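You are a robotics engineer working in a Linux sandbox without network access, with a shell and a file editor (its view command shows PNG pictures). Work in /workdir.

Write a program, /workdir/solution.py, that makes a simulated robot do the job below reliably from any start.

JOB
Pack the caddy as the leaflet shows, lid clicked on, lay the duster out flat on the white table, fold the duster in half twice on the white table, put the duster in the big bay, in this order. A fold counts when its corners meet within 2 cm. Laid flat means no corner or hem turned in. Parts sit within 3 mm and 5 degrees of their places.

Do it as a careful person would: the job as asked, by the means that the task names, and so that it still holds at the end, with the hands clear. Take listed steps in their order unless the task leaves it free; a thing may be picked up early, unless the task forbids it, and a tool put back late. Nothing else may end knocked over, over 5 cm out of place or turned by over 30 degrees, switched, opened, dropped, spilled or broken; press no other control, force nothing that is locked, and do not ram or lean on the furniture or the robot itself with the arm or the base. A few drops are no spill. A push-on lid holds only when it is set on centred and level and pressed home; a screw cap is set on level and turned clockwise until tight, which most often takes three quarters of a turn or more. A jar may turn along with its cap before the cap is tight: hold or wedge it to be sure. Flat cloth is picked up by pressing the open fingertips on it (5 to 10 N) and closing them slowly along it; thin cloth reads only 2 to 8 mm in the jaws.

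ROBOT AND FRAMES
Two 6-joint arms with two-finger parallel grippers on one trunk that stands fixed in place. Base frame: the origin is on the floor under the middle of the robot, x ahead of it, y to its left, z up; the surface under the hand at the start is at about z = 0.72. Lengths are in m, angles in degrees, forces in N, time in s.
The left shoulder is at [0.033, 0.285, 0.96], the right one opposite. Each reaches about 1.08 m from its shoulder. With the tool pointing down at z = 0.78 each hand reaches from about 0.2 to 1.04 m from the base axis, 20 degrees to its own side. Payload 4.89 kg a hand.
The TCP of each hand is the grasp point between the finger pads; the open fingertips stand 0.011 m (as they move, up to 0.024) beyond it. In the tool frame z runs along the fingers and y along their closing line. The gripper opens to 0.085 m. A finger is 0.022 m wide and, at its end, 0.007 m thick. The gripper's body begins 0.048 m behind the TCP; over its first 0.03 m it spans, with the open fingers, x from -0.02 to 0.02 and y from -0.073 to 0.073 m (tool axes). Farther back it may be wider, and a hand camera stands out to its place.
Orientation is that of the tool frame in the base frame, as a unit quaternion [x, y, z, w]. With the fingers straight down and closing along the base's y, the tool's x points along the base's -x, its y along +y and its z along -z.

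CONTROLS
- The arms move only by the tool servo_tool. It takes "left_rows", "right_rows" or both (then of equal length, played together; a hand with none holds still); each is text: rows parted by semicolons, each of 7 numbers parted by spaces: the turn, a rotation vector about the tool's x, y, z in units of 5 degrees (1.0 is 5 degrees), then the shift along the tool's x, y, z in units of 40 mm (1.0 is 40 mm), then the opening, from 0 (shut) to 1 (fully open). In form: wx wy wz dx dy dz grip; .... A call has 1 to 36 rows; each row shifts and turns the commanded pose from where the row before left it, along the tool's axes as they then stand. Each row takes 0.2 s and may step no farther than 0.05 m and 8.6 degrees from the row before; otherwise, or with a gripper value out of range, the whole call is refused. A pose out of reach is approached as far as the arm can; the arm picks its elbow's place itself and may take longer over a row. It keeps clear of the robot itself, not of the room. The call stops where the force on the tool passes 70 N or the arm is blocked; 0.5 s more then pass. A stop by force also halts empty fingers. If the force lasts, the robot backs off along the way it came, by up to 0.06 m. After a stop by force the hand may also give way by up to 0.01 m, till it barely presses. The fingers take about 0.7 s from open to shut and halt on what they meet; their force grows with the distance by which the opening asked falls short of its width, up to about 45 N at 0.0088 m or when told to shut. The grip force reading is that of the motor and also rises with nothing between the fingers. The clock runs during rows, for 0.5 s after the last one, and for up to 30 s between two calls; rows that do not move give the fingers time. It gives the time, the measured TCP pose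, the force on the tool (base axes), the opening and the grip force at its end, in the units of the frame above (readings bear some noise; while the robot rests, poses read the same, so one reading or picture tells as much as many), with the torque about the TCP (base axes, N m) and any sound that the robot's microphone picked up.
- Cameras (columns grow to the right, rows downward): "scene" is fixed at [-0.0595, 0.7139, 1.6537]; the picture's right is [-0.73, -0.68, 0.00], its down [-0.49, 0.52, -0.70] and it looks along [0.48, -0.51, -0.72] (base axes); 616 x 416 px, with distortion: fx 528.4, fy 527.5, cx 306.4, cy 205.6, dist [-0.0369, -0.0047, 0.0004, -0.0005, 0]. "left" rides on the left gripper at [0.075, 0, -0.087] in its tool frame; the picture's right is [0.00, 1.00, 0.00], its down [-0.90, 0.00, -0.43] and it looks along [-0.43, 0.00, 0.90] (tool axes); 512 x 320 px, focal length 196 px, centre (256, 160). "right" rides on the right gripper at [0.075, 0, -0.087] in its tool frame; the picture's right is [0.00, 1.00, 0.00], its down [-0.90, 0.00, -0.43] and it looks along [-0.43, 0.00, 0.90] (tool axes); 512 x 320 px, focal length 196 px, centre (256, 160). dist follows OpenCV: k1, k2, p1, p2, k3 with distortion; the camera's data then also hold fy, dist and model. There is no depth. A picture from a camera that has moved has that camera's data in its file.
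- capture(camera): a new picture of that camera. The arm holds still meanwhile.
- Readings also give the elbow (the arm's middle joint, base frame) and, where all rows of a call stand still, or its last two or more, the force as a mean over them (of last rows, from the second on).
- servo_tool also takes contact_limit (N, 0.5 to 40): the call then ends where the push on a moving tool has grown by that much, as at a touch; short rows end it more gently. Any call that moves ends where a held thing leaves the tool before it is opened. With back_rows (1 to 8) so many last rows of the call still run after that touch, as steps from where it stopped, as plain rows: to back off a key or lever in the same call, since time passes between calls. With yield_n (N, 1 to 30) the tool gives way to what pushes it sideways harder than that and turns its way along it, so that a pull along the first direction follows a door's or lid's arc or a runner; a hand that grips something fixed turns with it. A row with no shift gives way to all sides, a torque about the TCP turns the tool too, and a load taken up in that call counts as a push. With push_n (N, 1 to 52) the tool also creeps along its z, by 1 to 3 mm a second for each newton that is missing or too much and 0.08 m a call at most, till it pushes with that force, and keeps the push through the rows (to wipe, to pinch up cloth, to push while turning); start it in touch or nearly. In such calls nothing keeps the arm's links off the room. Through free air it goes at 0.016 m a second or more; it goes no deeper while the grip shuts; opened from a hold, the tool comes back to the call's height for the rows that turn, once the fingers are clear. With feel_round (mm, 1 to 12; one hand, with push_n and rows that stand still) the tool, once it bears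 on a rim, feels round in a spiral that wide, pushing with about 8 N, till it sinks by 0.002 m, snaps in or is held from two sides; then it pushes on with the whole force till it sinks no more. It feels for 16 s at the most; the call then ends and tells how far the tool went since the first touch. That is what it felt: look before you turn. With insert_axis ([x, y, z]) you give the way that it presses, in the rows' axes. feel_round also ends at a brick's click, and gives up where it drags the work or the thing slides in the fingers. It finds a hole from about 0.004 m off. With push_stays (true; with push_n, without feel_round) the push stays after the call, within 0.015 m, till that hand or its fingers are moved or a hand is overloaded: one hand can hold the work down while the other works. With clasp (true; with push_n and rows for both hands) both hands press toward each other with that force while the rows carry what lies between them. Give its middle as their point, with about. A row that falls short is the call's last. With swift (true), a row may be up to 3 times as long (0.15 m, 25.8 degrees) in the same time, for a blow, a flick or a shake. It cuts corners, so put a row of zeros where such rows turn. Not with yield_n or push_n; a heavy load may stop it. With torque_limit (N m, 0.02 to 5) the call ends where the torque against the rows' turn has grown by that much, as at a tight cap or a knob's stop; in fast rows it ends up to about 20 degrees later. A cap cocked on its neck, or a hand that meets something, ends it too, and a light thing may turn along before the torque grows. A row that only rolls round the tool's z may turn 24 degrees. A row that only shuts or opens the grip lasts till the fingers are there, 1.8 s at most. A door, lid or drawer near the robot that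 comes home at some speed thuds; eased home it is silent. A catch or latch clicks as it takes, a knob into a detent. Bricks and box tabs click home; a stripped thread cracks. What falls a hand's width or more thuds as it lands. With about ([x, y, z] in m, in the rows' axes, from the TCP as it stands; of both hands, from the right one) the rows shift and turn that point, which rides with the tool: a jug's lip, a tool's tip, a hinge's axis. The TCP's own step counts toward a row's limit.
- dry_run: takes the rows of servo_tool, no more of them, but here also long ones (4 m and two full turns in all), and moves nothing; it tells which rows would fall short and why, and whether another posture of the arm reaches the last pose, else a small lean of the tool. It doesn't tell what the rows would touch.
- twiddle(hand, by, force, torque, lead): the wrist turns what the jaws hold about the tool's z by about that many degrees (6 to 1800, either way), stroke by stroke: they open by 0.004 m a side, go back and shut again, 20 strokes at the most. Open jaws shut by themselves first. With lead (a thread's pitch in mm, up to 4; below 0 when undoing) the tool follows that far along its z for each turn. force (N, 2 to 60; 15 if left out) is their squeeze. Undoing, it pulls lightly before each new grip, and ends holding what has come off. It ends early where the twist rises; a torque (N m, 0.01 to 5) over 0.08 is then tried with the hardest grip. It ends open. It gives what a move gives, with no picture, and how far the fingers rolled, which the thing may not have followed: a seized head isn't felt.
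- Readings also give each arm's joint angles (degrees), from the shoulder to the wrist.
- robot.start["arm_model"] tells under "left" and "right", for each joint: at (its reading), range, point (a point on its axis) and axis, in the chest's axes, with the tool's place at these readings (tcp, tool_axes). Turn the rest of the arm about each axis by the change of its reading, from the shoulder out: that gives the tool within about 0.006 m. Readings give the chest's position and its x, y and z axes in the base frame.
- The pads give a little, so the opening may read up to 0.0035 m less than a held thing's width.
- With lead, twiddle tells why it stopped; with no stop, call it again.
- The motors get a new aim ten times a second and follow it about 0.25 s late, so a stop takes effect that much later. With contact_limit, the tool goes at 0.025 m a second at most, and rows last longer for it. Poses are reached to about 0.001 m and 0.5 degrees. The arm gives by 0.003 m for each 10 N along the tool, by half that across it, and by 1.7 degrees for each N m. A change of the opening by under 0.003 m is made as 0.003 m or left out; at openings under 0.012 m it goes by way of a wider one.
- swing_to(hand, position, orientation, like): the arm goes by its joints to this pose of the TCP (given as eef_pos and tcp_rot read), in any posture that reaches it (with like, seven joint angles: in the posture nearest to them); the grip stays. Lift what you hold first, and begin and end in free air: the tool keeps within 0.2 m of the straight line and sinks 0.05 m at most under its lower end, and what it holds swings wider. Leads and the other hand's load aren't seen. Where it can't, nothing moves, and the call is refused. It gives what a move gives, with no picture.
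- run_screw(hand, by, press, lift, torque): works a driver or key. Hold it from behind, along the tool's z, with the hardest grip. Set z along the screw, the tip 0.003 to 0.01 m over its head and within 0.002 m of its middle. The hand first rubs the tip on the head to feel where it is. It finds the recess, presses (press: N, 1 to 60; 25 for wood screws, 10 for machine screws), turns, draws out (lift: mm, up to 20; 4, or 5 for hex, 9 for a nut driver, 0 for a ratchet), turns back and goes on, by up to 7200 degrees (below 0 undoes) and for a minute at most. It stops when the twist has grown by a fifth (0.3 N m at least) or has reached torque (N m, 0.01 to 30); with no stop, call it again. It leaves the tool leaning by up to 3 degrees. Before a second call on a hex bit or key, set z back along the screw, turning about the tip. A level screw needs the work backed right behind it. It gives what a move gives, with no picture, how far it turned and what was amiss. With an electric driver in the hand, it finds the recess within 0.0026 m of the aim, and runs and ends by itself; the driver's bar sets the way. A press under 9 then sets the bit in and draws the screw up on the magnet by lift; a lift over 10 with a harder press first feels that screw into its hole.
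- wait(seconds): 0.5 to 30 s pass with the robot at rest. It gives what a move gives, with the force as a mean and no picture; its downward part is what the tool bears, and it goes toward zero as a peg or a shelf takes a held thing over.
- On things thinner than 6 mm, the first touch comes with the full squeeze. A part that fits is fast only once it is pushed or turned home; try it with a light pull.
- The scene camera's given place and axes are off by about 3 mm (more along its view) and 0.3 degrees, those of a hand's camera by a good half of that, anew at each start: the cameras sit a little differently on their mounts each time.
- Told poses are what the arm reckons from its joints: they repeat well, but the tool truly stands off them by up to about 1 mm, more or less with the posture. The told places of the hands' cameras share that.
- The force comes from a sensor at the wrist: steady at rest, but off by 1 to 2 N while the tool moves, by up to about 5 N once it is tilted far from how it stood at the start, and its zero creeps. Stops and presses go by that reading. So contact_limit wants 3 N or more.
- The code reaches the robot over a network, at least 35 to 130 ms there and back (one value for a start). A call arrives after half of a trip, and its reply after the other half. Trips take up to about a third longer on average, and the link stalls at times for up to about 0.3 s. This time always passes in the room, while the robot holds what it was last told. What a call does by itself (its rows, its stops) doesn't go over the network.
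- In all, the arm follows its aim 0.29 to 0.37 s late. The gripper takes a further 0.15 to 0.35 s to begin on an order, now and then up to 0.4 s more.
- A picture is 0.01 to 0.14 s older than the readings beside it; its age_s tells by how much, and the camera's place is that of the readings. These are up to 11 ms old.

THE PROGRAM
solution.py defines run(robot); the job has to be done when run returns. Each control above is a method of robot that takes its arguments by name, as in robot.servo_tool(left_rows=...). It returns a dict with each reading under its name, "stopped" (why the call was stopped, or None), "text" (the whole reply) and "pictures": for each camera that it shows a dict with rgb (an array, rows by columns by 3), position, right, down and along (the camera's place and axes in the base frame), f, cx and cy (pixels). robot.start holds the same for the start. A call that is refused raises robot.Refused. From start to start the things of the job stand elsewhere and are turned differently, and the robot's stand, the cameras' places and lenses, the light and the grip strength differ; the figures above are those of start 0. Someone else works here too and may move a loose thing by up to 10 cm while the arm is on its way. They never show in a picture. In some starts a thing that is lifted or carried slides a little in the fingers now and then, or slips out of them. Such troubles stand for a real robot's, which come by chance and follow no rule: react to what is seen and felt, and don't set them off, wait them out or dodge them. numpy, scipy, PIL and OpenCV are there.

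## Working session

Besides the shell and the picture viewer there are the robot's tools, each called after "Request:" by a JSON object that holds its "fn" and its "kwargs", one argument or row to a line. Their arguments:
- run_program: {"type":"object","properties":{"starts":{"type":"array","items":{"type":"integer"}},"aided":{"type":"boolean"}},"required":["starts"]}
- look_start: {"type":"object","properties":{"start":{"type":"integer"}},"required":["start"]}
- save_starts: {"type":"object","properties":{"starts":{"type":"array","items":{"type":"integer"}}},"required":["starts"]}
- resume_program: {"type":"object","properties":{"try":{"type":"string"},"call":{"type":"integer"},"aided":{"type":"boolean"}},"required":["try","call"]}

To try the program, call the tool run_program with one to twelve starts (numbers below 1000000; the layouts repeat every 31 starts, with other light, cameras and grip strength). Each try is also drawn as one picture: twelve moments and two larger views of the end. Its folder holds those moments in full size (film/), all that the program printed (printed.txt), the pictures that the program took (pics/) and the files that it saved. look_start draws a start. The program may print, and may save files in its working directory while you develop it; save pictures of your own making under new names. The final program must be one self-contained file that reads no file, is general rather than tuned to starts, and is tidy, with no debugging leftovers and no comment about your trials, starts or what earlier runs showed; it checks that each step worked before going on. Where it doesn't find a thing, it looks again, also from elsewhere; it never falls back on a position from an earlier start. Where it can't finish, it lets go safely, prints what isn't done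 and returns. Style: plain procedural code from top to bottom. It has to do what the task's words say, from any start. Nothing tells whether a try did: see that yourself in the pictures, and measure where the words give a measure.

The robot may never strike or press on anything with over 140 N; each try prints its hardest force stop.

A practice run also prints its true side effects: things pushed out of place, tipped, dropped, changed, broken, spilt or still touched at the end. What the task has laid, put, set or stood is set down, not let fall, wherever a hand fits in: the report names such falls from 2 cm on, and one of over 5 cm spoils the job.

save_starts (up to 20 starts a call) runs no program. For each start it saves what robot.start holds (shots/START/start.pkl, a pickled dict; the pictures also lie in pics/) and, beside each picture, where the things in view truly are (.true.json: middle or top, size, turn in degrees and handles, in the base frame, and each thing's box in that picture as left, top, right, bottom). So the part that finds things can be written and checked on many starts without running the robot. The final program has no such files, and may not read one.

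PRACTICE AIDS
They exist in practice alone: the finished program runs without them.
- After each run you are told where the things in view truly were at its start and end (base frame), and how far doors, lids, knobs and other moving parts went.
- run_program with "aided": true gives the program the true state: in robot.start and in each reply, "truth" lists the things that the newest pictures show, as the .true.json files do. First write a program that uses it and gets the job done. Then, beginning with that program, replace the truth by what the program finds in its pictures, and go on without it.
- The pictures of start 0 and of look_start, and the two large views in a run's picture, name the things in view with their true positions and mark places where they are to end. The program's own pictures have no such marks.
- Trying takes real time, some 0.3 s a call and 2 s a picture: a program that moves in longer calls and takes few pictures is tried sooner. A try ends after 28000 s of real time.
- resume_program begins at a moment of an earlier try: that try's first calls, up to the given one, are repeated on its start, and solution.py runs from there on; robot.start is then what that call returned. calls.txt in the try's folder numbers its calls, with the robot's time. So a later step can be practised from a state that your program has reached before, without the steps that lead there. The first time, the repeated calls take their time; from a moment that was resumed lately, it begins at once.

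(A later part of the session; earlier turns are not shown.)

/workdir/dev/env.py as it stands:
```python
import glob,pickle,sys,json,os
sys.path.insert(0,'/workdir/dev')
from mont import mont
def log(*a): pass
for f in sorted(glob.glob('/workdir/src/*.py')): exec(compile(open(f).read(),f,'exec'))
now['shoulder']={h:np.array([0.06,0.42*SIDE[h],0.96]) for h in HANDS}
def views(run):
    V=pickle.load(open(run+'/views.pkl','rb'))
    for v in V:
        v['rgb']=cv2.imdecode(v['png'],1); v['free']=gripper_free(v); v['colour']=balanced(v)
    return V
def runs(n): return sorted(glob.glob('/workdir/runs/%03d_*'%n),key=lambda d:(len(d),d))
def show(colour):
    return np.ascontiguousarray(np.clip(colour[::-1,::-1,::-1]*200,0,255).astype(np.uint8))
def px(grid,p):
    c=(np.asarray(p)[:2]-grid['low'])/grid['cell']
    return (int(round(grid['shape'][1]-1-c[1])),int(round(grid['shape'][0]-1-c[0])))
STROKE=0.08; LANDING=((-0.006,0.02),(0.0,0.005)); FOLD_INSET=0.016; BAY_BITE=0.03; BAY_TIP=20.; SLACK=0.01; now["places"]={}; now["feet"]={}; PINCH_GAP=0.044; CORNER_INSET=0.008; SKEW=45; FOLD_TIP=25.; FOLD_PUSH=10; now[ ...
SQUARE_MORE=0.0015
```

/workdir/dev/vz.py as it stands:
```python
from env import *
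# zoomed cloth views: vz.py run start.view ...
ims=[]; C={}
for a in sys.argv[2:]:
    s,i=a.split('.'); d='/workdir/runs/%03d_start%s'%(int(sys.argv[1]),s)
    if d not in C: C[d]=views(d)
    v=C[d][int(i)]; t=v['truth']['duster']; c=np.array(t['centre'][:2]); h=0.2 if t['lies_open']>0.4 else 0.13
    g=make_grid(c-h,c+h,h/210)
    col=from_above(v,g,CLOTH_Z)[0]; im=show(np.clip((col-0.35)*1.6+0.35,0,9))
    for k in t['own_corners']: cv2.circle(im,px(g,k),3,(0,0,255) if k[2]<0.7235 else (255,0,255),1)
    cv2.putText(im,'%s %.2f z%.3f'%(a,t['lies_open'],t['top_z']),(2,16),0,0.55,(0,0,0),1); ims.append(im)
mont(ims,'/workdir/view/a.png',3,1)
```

Request:
{"fn": "run_program", "kwargs": {
  "starts": [167,168,169,170,171,172,173,174,175,176,177,178],
  "aided": true
}}

```text
start 167: the program ran to its end; ended at 710 s after 238 calls; force stops 0; side effects: none; picture: runs/019_start167/film.png
truly, at the start (base frame, m): little wax tin middle [0.555, 0.245, 0.736], turned 140.0 degrees; cork block middle [0.581, 0.162, 0.735], turned 16.0 degrees; dark filler stick middle [0.845, 0.235, 0.755], turned -101.0 degrees; wax brush middle [0.796, 0.245, 0.767], turned -101.0 degrees; red wax lid middle [0.64, 0.249, 0.725], turned -9.0 degrees; duster middle [0.75, -0.007, 0.749], its own corners [[0.792, -0.021, 0.721], [0.723, -0.11, 0.721], [0.792, 0.005, 0.771], [0.712, 0.106, 0.721]], 16% lying open; white table top [0.767, 0.14, 0.72], turned -90.0 degrees; big bay top [0.694, 0.41, 0.725], turned -90.0 degrees; polishing caddy middle [0.658, 0.41, 0.734], turned -90.0 degrees; caddy leaflet middle [0.96, 0.504, 0.853], turned -95.0 degrees; brush holder middle [0.821, 0.24, 0.73], turned -101.0 degrees
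truly, at the end (base frame, m): little wax tin middle [0.543, 0.48, 0.742], turned -161.0 degrees; cork block middle [0.581, 0.162, 0.735], turned 16.0 degrees; dark filler stick middle [0.845, 0.235, 0.755], turned -101.0 degrees; wax brush middle [0.796, 0.245, 0.767], turned -101.0 degrees; red wax lid middle [0.689, 0.206, 0.725], turned 153.0 degrees; duster middle [0.75, -0.007, 0.749], its own corners [[0.792, -0.021, 0.721], [0.723, -0.11, 0.721], [0.792, 0.005, 0.771], [0.712, 0.106, 0.721]], 16% lying open; white table top [0.767, 0.14, 0.72], turned -90.0 degrees; big bay top [0.694, 0.41, 0.725], turned -90.0 degrees; brush holder middle [0.821, 0.24, 0.73], turned -101.0 degrees; polishing caddy middle [0.658, 0.41, 0.734], turned -90.0 degrees; corner cap middle [0.538, -0.675, 0.739], turned -90.0 degrees; corner cap middle [0.538, -0.717, 0.739], turned -90.0 degrees; corner cap middle [0.538, -0.759, 0.739], turned -90.0 degrees; caddy leaflet middle [0.96, 0.504, 0.853], turned -95.0 degrees; upright divider middle [0.703, -0.675, 0.768], turned -90.0 degrees; corner cap middle [0.538, -0.801, 0.739], turned -90.0 degrees
<run_path>.Trouble: the lid would not go into its place

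start 168: the program ran to its end; ended at 705 s after 332 calls; force stops 0; side effects: none; picture: runs/019_start168/film.png
truly, at the start (base frame, m): little wax tin middle [0.407, -0.057, 0.736], turned 60.0 degrees; cork block middle [0.551, 0.048, 0.735], turned 82.0 degrees; dark filler stick middle [0.673, 0.045, 0.755], turned -82.0 degrees; wax brush middle [0.623, 0.037, 0.767], turned -82.0 degrees; red wax lid middle [0.59, -0.051, 0.725], turned 153.0 degrees; duster middle [0.461, -0.231, 0.744], its own corners [[0.506, -0.261, 0.721], [0.442, -0.334, 0.721], [0.481, -0.208, 0.774], [0.446, -0.104, 0.721]], 24% lying open; white table top [0.617, -0.06, 0.72], turned -90.0 degrees; big bay top [0.544, 0.21, 0.725], turned -90.0 degrees; polishing caddy middle [0.508, 0.21, 0.734], turned -90.0 degrees; brush holder middle [0.648, 0.041, 0.73], turned -82.0 degrees; caddy leaflet middle [0.804, 0.307, 0.853], turned -91.0 degrees
truly, at the end (base frame, m): little wax tin middle [0.395, 0.28, 0.742], turned 30.0 degrees; cork block middle [0.394, 0.218, 0.741], turned 90.0 degrees; dark filler stick middle [0.393, 0.168, 0.756], turned 180.0 degrees; wax brush middle [0.393, 0.127, 0.768], turned -103.0 degrees; red wax lid middle [0.395, 0.28, 0.758], turned 132.0 degrees; duster middle [0.541, -0.196, 0.722], its own corners [[0.372, -0.032, 0.721], [0.381, -0.345, 0.721], [0.707, -0.361, 0.721], [0.705, -0.039, 0.73]], 97% lying open; white table top [0.617, -0.06, 0.72], turned -90.0 degrees; big bay top [0.545, 0.21, 0.725], turned -90.0 degrees; brush holder middle [0.648, 0.041, 0.73], turned -82.0 degrees; polishing caddy middle [0.509, 0.21, 0.734], turned -90.0 degrees; caddy leaflet middle [0.804, 0.307, 0.853], turned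 -91.0 degrees
<run_path>.Trouble: the duster would not lie flat

start 169: the program ran to its end; ended at 691 s after 315 calls; force stops 0; side effects: none; picture: runs/019_start169/film.png
truly, at the start (base frame, m): little wax tin middle [0.694, -0.044, 0.736], turned -42.0 degrees; cork block middle [0.544, -0.033, 0.735], turned 42.0 degrees; dark filler stick middle [0.7, 0.061, 0.755], turned -82.0 degrees; wax brush middle [0.65, 0.054, 0.767], turned -82.0 degrees; red wax lid middle [0.842, -0.044, 0.725], turned -130.0 degrees; duster middle [0.57, -0.211, 0.742], its own corners [[0.603, -0.23, 0.725], [0.583, -0.304, 0.721], [0.613, -0.204, 0.735], [0.578, -0.151, 0.723]], 15% lying open; white table top [0.717, -0.06, 0.72], turned -90.0 degrees; big bay top [0.644, 0.21, 0.725], turned -90.0 degrees; polishing caddy middle [0.608, 0.21, 0.734], turned -90.0 degrees; brush holder middle [0.675, 0.057, 0.73], turned -82.0 degrees; caddy leaflet middle [0.913, 0.255, 0.853], turned -92.0 degrees
truly, at the end (base frame, m): little wax tin middle [0.494, 0.28, 0.742], turned -62.0 degrees; cork block middle [0.495, 0.217, 0.741], turned 90.0 degrees; dark filler stick middle [0.495, 0.168, 0.756], turned 180.0 degrees; wax brush middle [0.495, 0.126, 0.768], turned -103.0 degrees; red wax lid middle [0.494, 0.28, 0.758], turned -150.0 degrees; duster middle [0.633, -0.18, 0.722], its own corners [[0.47, -0.012, 0.721], [0.794, -0.023, 0.722], [0.793, -0.349, 0.721], [0.473, -0.339, 0.729]], 97% lying open; white table top [0.717, -0.06, 0.72], turned -90.0 degrees; big bay top [0.645, 0.21, 0.725], turned -90.0 degrees; brush holder middle [0.675, 0.057, 0.73], turned -83.0 degrees; polishing caddy middle [0.609, 0.21, 0.734], turned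 -90.0 degrees; caddy leaflet middle [0.913, 0.255, 0.853], turned -92.0 degrees
<run_path>.Trouble: the duster would not lie flat

start 170: the program ran to its end; ended at 841 s after 367 calls; force stops 0; side effects: none; picture: runs/019_start170/film.png
truly, at the start (base frame, m): little wax tin middle [0.456, 0.005, 0.736], turned -135.0 degrees; cork block middle [0.628, 0.057, 0.735], turned -75.0 degrees; dark filler stick middle [0.756, 0.112, 0.755], turned -87.0 degrees; wax brush middle [0.706, 0.109, 0.767], turned -87.0 degrees; red wax lid middle [0.768, -0.014, 0.725], turned 24.0 degrees; duster middle [0.601, -0.214, 0.746], its own corners [[0.658, -0.207, 0.721], [0.644, -0.305, 0.721], [0.592, -0.19, 0.778], [0.55, -0.145, 0.721]], 17% lying open; white table top [0.717, -0.01, 0.72], turned -90.0 degrees; big bay top [0.644, 0.26, 0.725], turned -90.0 degrees; polishing caddy middle [0.608, 0.26, 0.734], turned -90.0 degrees; caddy leaflet middle [0.911, 0.268, 0.853], turned -91.0 degrees; brush holder middle [0.731, 0.111, 0.73], turned -87.0 degrees
truly, at the end (base frame, m): little wax tin middle [0.494, 0.328, 0.742], turned -142.0 degrees; cork block middle [0.494, 0.265, 0.741], turned -90.0 degrees; dark filler stick middle [0.493, 0.217, 0.756], turned 179.0 degrees; wax brush middle [0.494, 0.176, 0.768], turned -104.0 degrees; red wax lid middle [0.494, 0.328, 0.758], turned 3.0 degrees; duster middle [0.637, 0.203, 0.741], its own corners [[0.743, 0.182, 0.736], [0.57, 0.15, 0.729], [0.632, 0.056, 0.721], [0.705, 0.168, 0.742]], 30% lying open; white table top [0.717, -0.01, 0.72], turned -90.0 degrees; big bay top [0.645, 0.259, 0.725], turned -90.0 degrees; caddy leaflet middle [0.911, 0.268, 0.853], turned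 -91.0 degrees; polishing caddy middle [0.609, 0.259, 0.734], turned -90.0 degrees; brush holder middle [0.731, 0.11, 0.73], turned -87.0 degrees; corner cap middle [0.488, -0.825, 0.739], turned -90.0 degrees

start 171: the program ran to its end; ended at 730 s after 335 calls; force stops 0; side effects: none; picture: runs/019_start171/film.png
truly, at the start (base frame, m): little wax tin middle [0.578, 0.037, 0.736], turned -177.0 degrees; cork block middle [0.708, 0.02, 0.735], turned -122.0 degrees; dark filler stick middle [0.86, 0.042, 0.755], turned -70.0 degrees; wax brush middle [0.813, 0.025, 0.767], turned -70.0 degrees; red wax lid middle [0.661, 0.105, 0.725], turned -94.0 degrees; duster middle [0.719, -0.206, 0.743], its own corners [[0.763, -0.252, 0.721], [0.694, -0.304, 0.721], [0.762, -0.173, 0.776], [0.746, -0.117, 0.721]], 18% lying open; white table top [0.817, -0.01, 0.72], turned -90.0 degrees; big bay top [0.744, 0.26, 0.725], turned -90.0 degrees; polishing caddy middle [0.708, 0.26, 0.734], turned -90.0 degrees; brush holder middle [0.837, 0.033, 0.73], turned -70.0 degrees; caddy leaflet middle [1.015, 0.345, 0.853], turned -88.0 degrees
truly, at the end (base frame, m): little wax tin middle [0.594, 0.329, 0.742], turned 171.0 degrees; cork block middle [0.594, 0.267, 0.741], turned -90.0 degrees; dark filler stick middle [0.593, 0.217, 0.756], turned 180.0 degrees; wax brush middle [0.593, 0.176, 0.768], turned -91.0 degrees; red wax lid middle [0.594, 0.329, 0.758], turned -145.0 degrees; duster middle [0.739, -0.214, 0.723], its own corners [[0.875, -0.357, 0.721], [0.579, -0.367, 0.721], [0.583, -0.042, 0.721], [0.878, -0.087, 0.725]], 92% lying open; big bay top [0.744, 0.259, 0.725], turned -90.0 degrees; brush holder middle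 [0.837, 0.033, 0.73], turned -71.0 degrees; polishing caddy middle [0.708, 0.259, 0.734], turned -90.0 degrees; caddy leaflet middle [1.015, 0.345, 0.853], turned -88.0 degrees
<run_path>.Trouble: the duster would not lie flat

start 172: the program ran to its end; ended at 611 s after 269 calls; force stops 0; side effects: none; picture: runs/019_start172/film.png
truly, at the start (base frame, m): little wax tin middle [0.616, 0.1, 0.736], turned -20.0 degrees; cork block middle [0.98, 0.083, 0.735], turned 51.0 degrees; dark filler stick middle [0.774, 0.163, 0.755], turned -87.0 degrees; wax brush middle [0.724, 0.16, 0.767], turned -87.0 degrees; red wax lid middle [0.798, 0.045, 0.725], turned 13.0 degrees; duster middle [0.73, -0.175, 0.746], its own corners [[0.777, -0.214, 0.721], [0.706, -0.269, 0.721], [0.79, -0.238, 0.721], [0.751, -0.086, 0.725]], 16% lying open; white table top [0.817, 0.04, 0.72], turned -90.0 degrees; big bay top [0.744, 0.31, 0.725], turned -90.0 degrees; polishing caddy middle [0.708, 0.31, 0.734], turned -90.0 degrees; brush holder middle [0.749, 0.162, 0.73], turned -87.0 degrees
truly, at the end (base frame, m): little wax tin middle [0.592, 0.379, 0.742], turned -25.0 degrees; cork block middle [0.593, 0.316, 0.741], turned 90.0 degrees; dark filler stick middle [0.592, 0.267, 0.756], turned 180.0 degrees; wax brush middle [0.593, 0.227, 0.768], turned -107.0 degrees; red wax lid middle [0.592, 0.379, 0.758], turned -7.0 degrees; duster middle [0.716, -0.101, 0.726], its own corners [[0.639, 0.047, 0.721], [0.678, 0.052, 0.729], [0.884, -0.132, 0.721], [0.858, -0.161, 0.722]], 46% lying open; white table top [0.817, 0.04, 0.72], turned -90.0 degrees; big bay top [0.744, 0.309, 0.725], turned -90.0 degrees; brush holder middle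 [0.749, 0.162, 0.73], turned -87.0 degrees
<run_path>.Trouble: the duster could not be pinched for folding

start 173: the program ran to its end; ended at 627 s after 284 calls; force stops 0; side effects: none; picture: runs/019_start173/film.png
truly, at the start (base frame, m): little wax tin middle [0.769, -0.009, 0.736], turned 12.0 degrees; cork block middle [0.633, 0.043, 0.735], turned -10.0 degrees; dark filler stick middle [0.778, 0.097, 0.755], turned -105.0 degrees; wax brush middle [0.73, 0.109, 0.767], turned -105.0 degrees; red wax lid middle [0.54, 0.081, 0.725], turned 111.0 degrees; duster middle [0.73, -0.173, 0.743], its own corners [[0.766, -0.186, 0.721], [0.723, -0.273, 0.721], [0.75, -0.15, 0.776], [0.714, -0.075, 0.721]], 20% lying open; white table top [0.767, -0.01, 0.72], turned -90.0 degrees; big bay top [0.694, 0.26, 0.725], turned -90.0 degrees; polishing caddy middle [0.658, 0.26, 0.734], turned -90.0 degrees; brush holder middle [0.754, 0.103, 0.73], turned -105.0 degrees; caddy leaflet middle [0.927, 0.359, 0.853], turned -90.0 degrees
truly, at the end (base frame, m): little wax tin middle [0.543, 0.329, 0.742], turned -29.0 degrees; cork block middle [0.542, 0.266, 0.741], turned -90.0 degrees; dark filler stick middle [0.542, 0.217, 0.756], turned 180.0 degrees; wax brush middle [0.543, 0.176, 0.768], turned -125.0 degrees; red wax lid middle [0.543, 0.329, 0.758], turned 90.0 degrees; duster middle [0.677, -0.149, 0.723], its own corners [[0.607, 0.014, 0.721], [0.628, 0.006, 0.721], [0.842, -0.199, 0.721], [0.842, -0.207, 0.721]], 48% lying open; white table top [0.767, -0.01, 0.72], turned -90.0 degrees; big bay top [0.694, 0.259, 0.725], turned -90.0 degrees; brush holder middle [0.754, 0.103, 0.73], turned -105.0 degrees;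 polishing caddy middle [0.658, 0.259, 0.734], turned -90.0 degrees
<run_path>.Trouble: the duster could not be pinched for folding

start 174: the program ran to its end; ended at 756 s after 356 calls; force stops 0; side effects: none; picture: runs/019_start174/film.png
truly, at the start (base frame, m): little wax tin middle [0.623, 0.124, 0.736], turned 171.0 degrees; cork block middle [0.896, 0.04, 0.735], turned -17.0 degrees; dark filler stick middle [0.906, 0.144, 0.755], turned -92.0 degrees; wax brush middle [0.856, 0.146, 0.767], turned -92.0 degrees; red wax lid middle [0.731, 0.062, 0.725], turned -29.0 degrees; duster middle [0.85, -0.116, 0.74], its own corners [[0.896, -0.117, 0.726], [0.871, -0.215, 0.721], [0.824, -0.099, 0.746], [0.765, -0.018, 0.721]], 23% lying open; big bay top [0.794, 0.31, 0.725], turned -90.0 degrees; polishing caddy middle [0.758, 0.31, 0.734], turned -90.0 degrees; brush holder middle [0.881, 0.145, 0.73], turned -92.0 degrees
truly, at the end (base frame, m): little wax tin middle [0.644, 0.379, 0.742], turned 132.0 degrees; cork block middle [0.643, 0.317, 0.741], turned -90.0 degrees; dark filler stick middle [0.642, 0.267, 0.756], turned 180.0 degrees; wax brush middle [0.643, 0.227, 0.768], turned -116.0 degrees; red wax lid middle [0.644, 0.379, 0.758], turned -50.0 degrees; duster middle [0.788, -0.09, 0.722], its own corners [[0.612, -0.248, 0.724], [0.669, 0.051, 0.723], [0.937, 0.065, 0.722], [0.927, -0.238, 0.72]], 94% lying open; white table top [0.867, 0.04, 0.72], turned -90.0 degrees; big bay top [0.794, 0.309, 0.725], turned -90.0 degrees; brush holder middle [0.881, 0.145, 0.73], turned -92.0 degrees; polishing caddy middle [0.758, 0.309, 0.734], turned -90.0 degrees; caddy leaflet middle [1.033, 0.398, 0.853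], turned -91.0 degrees
<run_path>.Trouble: the duster would not lie flat

start 175: the program ran to its end; ended at 724 s after 336 calls; force stops 0; side effects: none; picture: runs/019_start175/film.png
truly, at the start (base frame, m): little wax tin middle [0.588, 0.177, 0.736], turned 71.0 degrees; cork block middle [0.943, 0.198, 0.735], turned -178.0 degrees; dark filler stick middle [0.793, 0.175, 0.755], turned -120.0 degrees; wax brush middle [0.749, 0.2, 0.767], turned -120.0 degrees; red wax lid middle [0.878, 0.097, 0.725], turned 140.0 degrees; duster middle [0.671, -0.041, 0.744], its own corners [[0.738, -0.048, 0.721], [0.698, -0.154, 0.721], [0.747, -0.045, 0.734], [0.596, 0.088, 0.735]], 20% lying open; white table top [0.817, 0.09, 0.72], turned -90.0 degrees; big bay top [0.744, 0.36, 0.725], turned -90.0 degrees; polishing caddy middle [0.708, 0.36, 0.734], turned -90.0 degrees; brush holder middle [0.771, 0.187, 0.73], turned -120.0 degrees
truly, at the end (base frame, m): little wax tin middle [0.595, 0.427, 0.742], turned 50.0 degrees; cork block middle [0.594, 0.365, 0.741], turned 90.0 degrees; dark filler stick middle [0.594, 0.316, 0.756], turned -90.0 degrees; wax brush middle [0.594, 0.274, 0.768], turned -139.0 degrees; red wax lid middle [0.595, 0.427, 0.759], turned 121.0 degrees; duster middle [0.758, 0.365, 0.733], its own corners [[0.673, 0.43, 0.739], [0.706, 0.46, 0.75], [0.693, 0.462, 0.752], [0.753, 0.461, 0.751]], 27% lying open; white table top [0.817, 0.09, 0.72], turned -90.0 degrees; big bay top [0.745, 0.357, 0.725], turned -90.0 degrees; caddy leaflet middle [1.002, 0.46, 0.853], turned -90.0 degrees; polishing caddy middle [0.709, 0.357, 0.734], turned -90.0 degrees; brush holder middle [0.771, 0.187, 0.73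], turned -120.0 degrees; corner cap middle [0.588, -0.725, 0.739], turned -90.0 degrees; corner cap middle [0.588, -0.767, 0.739], turned -90.0 degrees; corner cap middle [0.588, -0.809, 0.739], turned -90.0 degrees

start 176: the program ran to its end; ended at 738 s after 343 calls; force stops 0; side effects: none; picture: runs/019_start176/film.png
truly, at the start (base frame, m): little wax tin middle [0.639, 0.104, 0.736], turned 165.0 degrees; cork block middle [0.875, 0.033, 0.735], turned 48.0 degrees; dark filler stick middle [0.796, 0.127, 0.755], turned -88.0 degrees; wax brush middle [0.746, 0.125, 0.767], turned -88.0 degrees; red wax lid middle [0.554, 0.128, 0.725], turned 132.0 degrees; duster middle [0.757, -0.157, 0.743], its own corners [[0.807, -0.202, 0.721], [0.729, -0.25, 0.721], [0.739, -0.121, 0.778], [0.811, -0.093, 0.723]], 18% lying open; white table top [0.817, 0.04, 0.72], turned -90.0 degrees; big bay top [0.744, 0.31, 0.725], turned -90.0 degrees; polishing caddy middle [0.708, 0.31, 0.734], turned -90.0 degrees; brush holder middle [0.771, 0.126, 0.73], turned -88.0 degrees
truly, at the end (base frame, m): little wax tin middle [0.595, 0.381, 0.742], turned 145.0 degrees; cork block middle [0.594, 0.318, 0.741], turned 90.0 degrees; dark filler stick middle [0.594, 0.269, 0.756], turned 180.0 degrees; wax brush middle [0.594, 0.228, 0.768], turned -108.0 degrees; red wax lid middle [0.595, 0.381, 0.758], turned 112.0 degrees; duster middle [0.769, -0.117, 0.724], its own corners [[0.6, -0.275, 0.721], [0.652, -0.027, 0.727], [0.893, 0.05, 0.721], [0.91, -0.258, 0.721]], 88% lying open; white table top [0.817, 0.04, 0.72], turned -90.0 degrees; big bay top [0.745, 0.311, 0.725], turned -90.0 degrees; brush holder middle [0.771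, 0.126, 0.73], turned -88.0 degrees; polishing caddy middle [0.709, 0.311, 0.734], turned -90.0 degrees; caddy leaflet middle [1.017, 0.396, 0.853], turned -91.0 degrees
<run_path>.Trouble: the duster would not lie flat

start 177: the program ran to its end; ended at 726 s after 336 calls; force stops 0; side effects: none; picture: runs/019_start177/film.png
truly, at the start (base frame, m): little wax tin middle [0.55, 0.096, 0.736], turned -23.0 degrees; cork block middle [0.642, 0.126, 0.735], turned 8.0 degrees; dark filler stick middle [0.798, 0.127, 0.755], turned -116.0 degrees; wax brush middle [0.753, 0.148, 0.767], turned -116.0 degrees; red wax lid middle [0.532, 0.192, 0.725], turned 11.0 degrees; duster middle [0.747, -0.067, 0.746], its own corners [[0.797, -0.071, 0.722], [0.771, -0.167, 0.721], [0.765, -0.033, 0.768], [0.674, 0.001, 0.721]], 20% lying open; white table top [0.767, 0.09, 0.72], turned -90.0 degrees; big bay top [0.694, 0.36, 0.725], turned -90.0 degrees; polishing caddy middle [0.658, 0.36, 0.734], turned -90.0 degrees; caddy leaflet middle [0.964, 0.353, 0.853], turned -89.0 degrees; brush holder middle [0.776, 0.138, 0.73], turned -116.0 degrees
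truly, at the end (base frame, m): little wax tin middle [0.543, 0.43, 0.742], turned -43.0 degrees; cork block middle [0.542, 0.366, 0.741], turned -90.0 degrees; dark filler stick middle [0.542, 0.318, 0.756], turned 90.0 degrees; wax brush middle [0.543, 0.276, 0.768], turned -136.0 degrees; red wax lid middle [0.543, 0.43, 0.758], turned -8.0 degrees; duster middle [0.643, -0.102, 0.724], its own corners [[0.492, 0.021, 0.721], [0.755, 0.012, 0.731], [0.821, -0.251, 0.726], [0.492, -0.259, 0.732]], 85% lying open; white table top [0.767, 0.09, 0.72], turned -90.0 degrees; big bay top [0.693, 0.36, 0.725], turned -90.0 degrees; brush holder middle [0.775, 0.138, 0.73], turned -116.0 degrees; polishing caddy middle [0.657, 0.36, 0.734], turned -90.0 degrees
<run_path>.Trouble: the duster would not lie flat

start 178: the program ran to its end; ended at 743 s after 339 calls; force stops 0; side effects: none; picture: runs/019_start178/film.png
truly, at the start (base frame, m): little wax tin middle [0.601, 0.055, 0.736], turned 178.0 degrees; cork block middle [0.841, 0.059, 0.735], turned -152.0 degrees; dark filler stick middle [0.835, 0.137, 0.755], turned -99.0 degrees; wax brush middle [0.785, 0.145, 0.767], turned -99.0 degrees; red wax lid middle [0.759, 0.064, 0.725], turned 84.0 degrees; duster middle [0.74, -0.192, 0.749], its own corners [[0.777, -0.224, 0.721], [0.723, -0.286, 0.721], [0.806, -0.204, 0.767], [0.75, -0.074, 0.721]], 17% lying open; white table top [0.817, 0.04, 0.72], turned -90.0 degrees; big bay top [0.744, 0.31, 0.725], turned -90.0 degrees; polishing caddy middle [0.708, 0.31, 0.734], turned -90.0 degrees; caddy leaflet middle [0.988, 0.398, 0.853], turned -89.0 degrees; brush holder middle [0.81, 0.141, 0.73], turned -99.0 degrees
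truly, at the end (base frame, m): little wax tin middle [0.596, 0.378, 0.742], turned 146.0 degrees; cork block middle [0.595, 0.314, 0.741], turned -90.0 degrees; dark filler stick middle [0.595, 0.265, 0.756], turned 180.0 degrees; wax brush middle [0.596, 0.225, 0.768], turned -119.0 degrees; red wax lid middle [0.596, 0.378, 0.758], turned 50.0 degrees; duster middle [0.699, -0.094, 0.723], its own corners [[0.61, -0.229, 0.726], [0.863, -0.243, 0.734], [0.839, 0.081, 0.729], [0.574, 0.022, 0.721]], 87% lying open; white table top [0.817, 0.04, 0.72], turned -90.0 degrees; big bay top [0.747, 0.308, 0.725], turned -90.0 degrees; brush holder middle [0.81, 0.14, 0.73], turned -99.0 degrees; polishing caddy middle [0.711, 0.308, 0.734], turned -90.0 degrees
<run_path>.Trouble: the duster would not lie flat
```

```bash
cd /workdir && dev/sm 019
```

```text
167 in 0.028 low 1 push 9 gap2 0.058 log 0 |
168 in 0.028 low 0 push 9 gap2 0.03 log 0 | N:22 l:34 l:59 l:62 l:68 l:77 r1.2 l:88 l:93(s22 c13 h5) i:97(s6 c12 h6) l1.2 l:94(s16 c15 h13) i:92(s36 c15 h7) l:94(s27 c9 h3) l1.2 l:91(s38 c29 h9)
169 in 0.017 low 1 push 9 gap2 0.058 log 0 | N:14 d:36 l0.0 l:37 r0.0 l:53 l:87 l:93(s27 c17 h10) l:91(s29 c28 h14) l:98(s7 c13 h2) i:100(s9 c11 h2) l:96(s14 c23 h3) i:99(s0 c26 h3) l:99(s3 c18 h4) i:100(s4 c16 h2)
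170 in 0.017 low 1 push 14 gap2 0.058 log 0 | N:16 l:76 r1.2 l:72 l1.2 l:90(s54 c6 h11) l:33 l:45 d:45 l:56 l:89 r1.2 l:91(s26 c20 h8) l:96(s17 c14 h5) s:96(s16 c13 h4)  || flat 0.95 l2.4 r2.0  || fold1 [9, 22] l2.0 r2.4 !pinch no good l3.2 r3.2  || fold2 136 l2.0  || bay 176
171 in 0.017 low 0 push 9 gap2 0.058 log 1 | N:16 d:24 l:59 r0.0 l:86 l:86 l:85 r1.1 l:86 l0.8 l1.1 l:81 r1.1 l:94(s12 c31 h4) i:97(s5 c24 h2) r0.0 l:94(s12 c24 h2) i:97(s6 c24 h2) l:93(s35 c24 h19) r0.0
172 in 0.028 low 1 push 9 gap2 0.058 log 0 | N:13 d:33 l:44 l:62 l:92(s23 c71 h33) l:95(s20 c10 h3) i:98(s4 c8 h3) s:98(s3 c8 h3)  || flat 0.97 l1.9 r1.9  || fold1 [14, 43] l1.9 r2.9 !pinch no good l1.9 r2.9 !pinch no good l1.9 r2.9 !pinch no good
173 in 0.028 low 1 push 14 gap2 0.03 log 0 | N:18 d:25 l:45 l:90(s33 c11 h28) l:93(s28 c11 h2) l:93(s16 c9 h2) i:97(s7 c7 h2)  || flat 0.99 l1.9 r1.9  || fold1 [3, 10] l1.6 r2.4 !pinch no good l1.9 r4.8 !pinch no good l1.9 r3.2 !pinch no good
174 in 0.017 low 1 push 14 gap2 0.03 log 0 | N:23 d:40 l:57 r1.2 l:88 l0.0 l:93(s27 c16 h4) r1.2 l:94(s9 c53 h13) l:96(s22 c21 h4) i:98(s2 c26 h2) l:98(s3 c24 h2) i:93(s30 c11 h5) l:89 l1.2 l:97(s6 c26 h3) i:99(s2 c23 h1)
175 in 0.028 low 1 push 9 gap2 0.058 log 0 | N:18 l:39 r0.0 l:54 l:82 l1.2 l:88 l:96(s9 c6 h2)  || flat 0.97 l2.0 r2.0  || fold1 [8, 14] l3.2 r2.4  || fold2 35 l0.0 l2.4  || bay 87
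176 in 0.028 low 1 push 9 gap2 0.058 log 0 | N:16 d:29 l:31 l:39 r0.4 l:40 r1.1 l:36 d:28 l0.0 l:37 l0.0 l:82 l:92(s44 c30 h3) l:94(s16 c29 h5) i:93(s45 c41 h10) l:89 l1.1 l0.0
177 in 0.028 low 1 push 14 gap2 0.03 log 1 | N:19 l:22 d:39 l:59 l:96(s4 c12 h3) i:97(s8 c13 h3) l:84 r0.0 l:93(s31 c29 h3) l:79 r0.0 l:96(s7 c23 h3) i:96(s7 c22 h4) l1.2 l:84 r0.0 l:90(s23 c67 h29)
178 in 0.028 low 0 push 14 gap2 0.03 log 0 | N:16 l:69 l:80 l:96(s14 c22 h8) i:98(s8 c27 h11) l:97(s6 c26 h3) i:95(s27 c14 h4) l:97(s17 c26 h7) i:98(s5 c15 h7) l0.0 l:94(s27 c22 h6) l:95(s17 c28 h3) i:86 l:89
```

```bash
cd /workdir && python3 dev/ch.py 19; for s in 168 169 171 174 177 178; do echo $s $(grep -c . runs/019_start$s/log.txt) $(grep -E '^(LAY|IRON|SQUARE)' runs/019_start$s/log.txt | awk '{printf "%s%s ", substr($1,1,1), ($1=="LAY"?$2:"")}'); done
```

```text
019:168 0 R L t t t R 24/14/0 t 9/13/0 _ ok t 4/9/0 _ 8/12/0 t 2/8/0 L 2/10/0 t
019:169 0 t L t L t 10/9/0 L 64/23/0 t 14/13/0 _ 12/10/0 L 51/23/0 _ 55/26/0 t 25/18/0 _ 8/8/0 t
019:169 3 R R t t t 9/7/19 R 23/28/2 t 5/8/7 _ 6/6/10 R 4/6/8 _ 6/9/7 t 4/5/8 _ 3/5/8 t
019:170 0 R R t 3/5/8 R t t t L 19/6/0 t 14/7/0 L 30/14/0 _ 31/14/0 t
019:171 1 t t R ok t ok R t 42/26/0 R t 49/31/0 _ 42/24/0 t 38/24/0 _ 42/24/0 t 38/24/0 t
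019:171 2 t t t 2/10/0 R -4/8/0 t R 27/23/0 t R 9/13/2 _ ok R 7/12/1 _ ok R ok t
019:172 0 t L t L 47/23/0 t 6/8/0 _ ok _ ok t
019:172 3 t t t R 97/73/0 t 7/10/9 _ 5/8/7 _ 7/8/0 t
019:174 0 t t R 63/30/0 t ok R 21/20/1 t 12/12/2 _ 10/9/5 R ok _ ok R ok t ok _ ok t
019:174 1 t t L 22/27/0 t 4/9/0 L 84/51/0 t 28/21/0 _ 39/27/0 L 45/25/1 _ 26/7/-6 t 56/33/12 t 41/26/0 _ 39/22/0 t
019:174 3 R R t 15/17/0 R 9/11/3 t 8/9/1 R 28/19/-1 _ ok t 5/8/2 _ 6/9/0 t ok R 5/8/0 _ ok R
019:175 2 t t t L 45/27/0 t 0/5/11 t
019:176 1 t t R L t R R R t 51/30/0 L 51/29/0 _ 63/41/0 L 151/80/1 t
019:176 3 t L t L R R t t R 25/20/0 t 8/10/0 _ ok t ok R
019:177 0 t t t t ok _ ok L t 23/16/0 t t 5/10/0 _ 7/12/0 t t 18/16/1 L
019:177 1 R t t L 21/12/0 _ 22/13/0 t L 51/29/0 t L 44/23/0 _ 36/21/0 t L 96/67/0 t
019:178 0 t R t 7/11/0 _ ok R 5/10/0 _ 11/14/0 t 28/17/0 _ 22/15/0 t 6/8/0 R 48/24/2 _ 38/17/0 t 5/9/0 R
019:178 2 t t L ok _ ok t ok _ ok L ok _ ok L ok t ok _ 13/17/1 L 71/38/0 t
019:178 3 L L t 37/22/0 _ 49/27/0 L 48/26/0 _ 30/5/1 t 42/26/0 _ ok t 37/21/0 L 49/28/0 _ 47/40/-46 t 43/27/0 L
168 643 L24 L25 L27 L29 L31 L32 L33 I I L35 I I L39 L40 L41
169 611 L25 L26 L27 L28 L29 L30 L31 I I I L33 I I L36 I I L39
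171 653 L25 L26 L27 L28 L29 L30 L31 L32 I I L34 I I L37 L38
174 670 L30 L31 L33 L34 L35 L36 I I I I L38 I I I L42 L44 I I I L46
177 651 L25 L27 L28 L29 I I I L33 L34 L35 L36 I I I L40 L41 L42
178 633 L30 L31 L32 I I L35 I I I L38 I I I L41 L42 I I I I L45 L46
```

```bash
cd /workdir && python3 dev/vz.py 19 177.29 177.30 177.33 178.35 178.36 178.38 169.31 169.33 169.34
```

```text
(no output)
```

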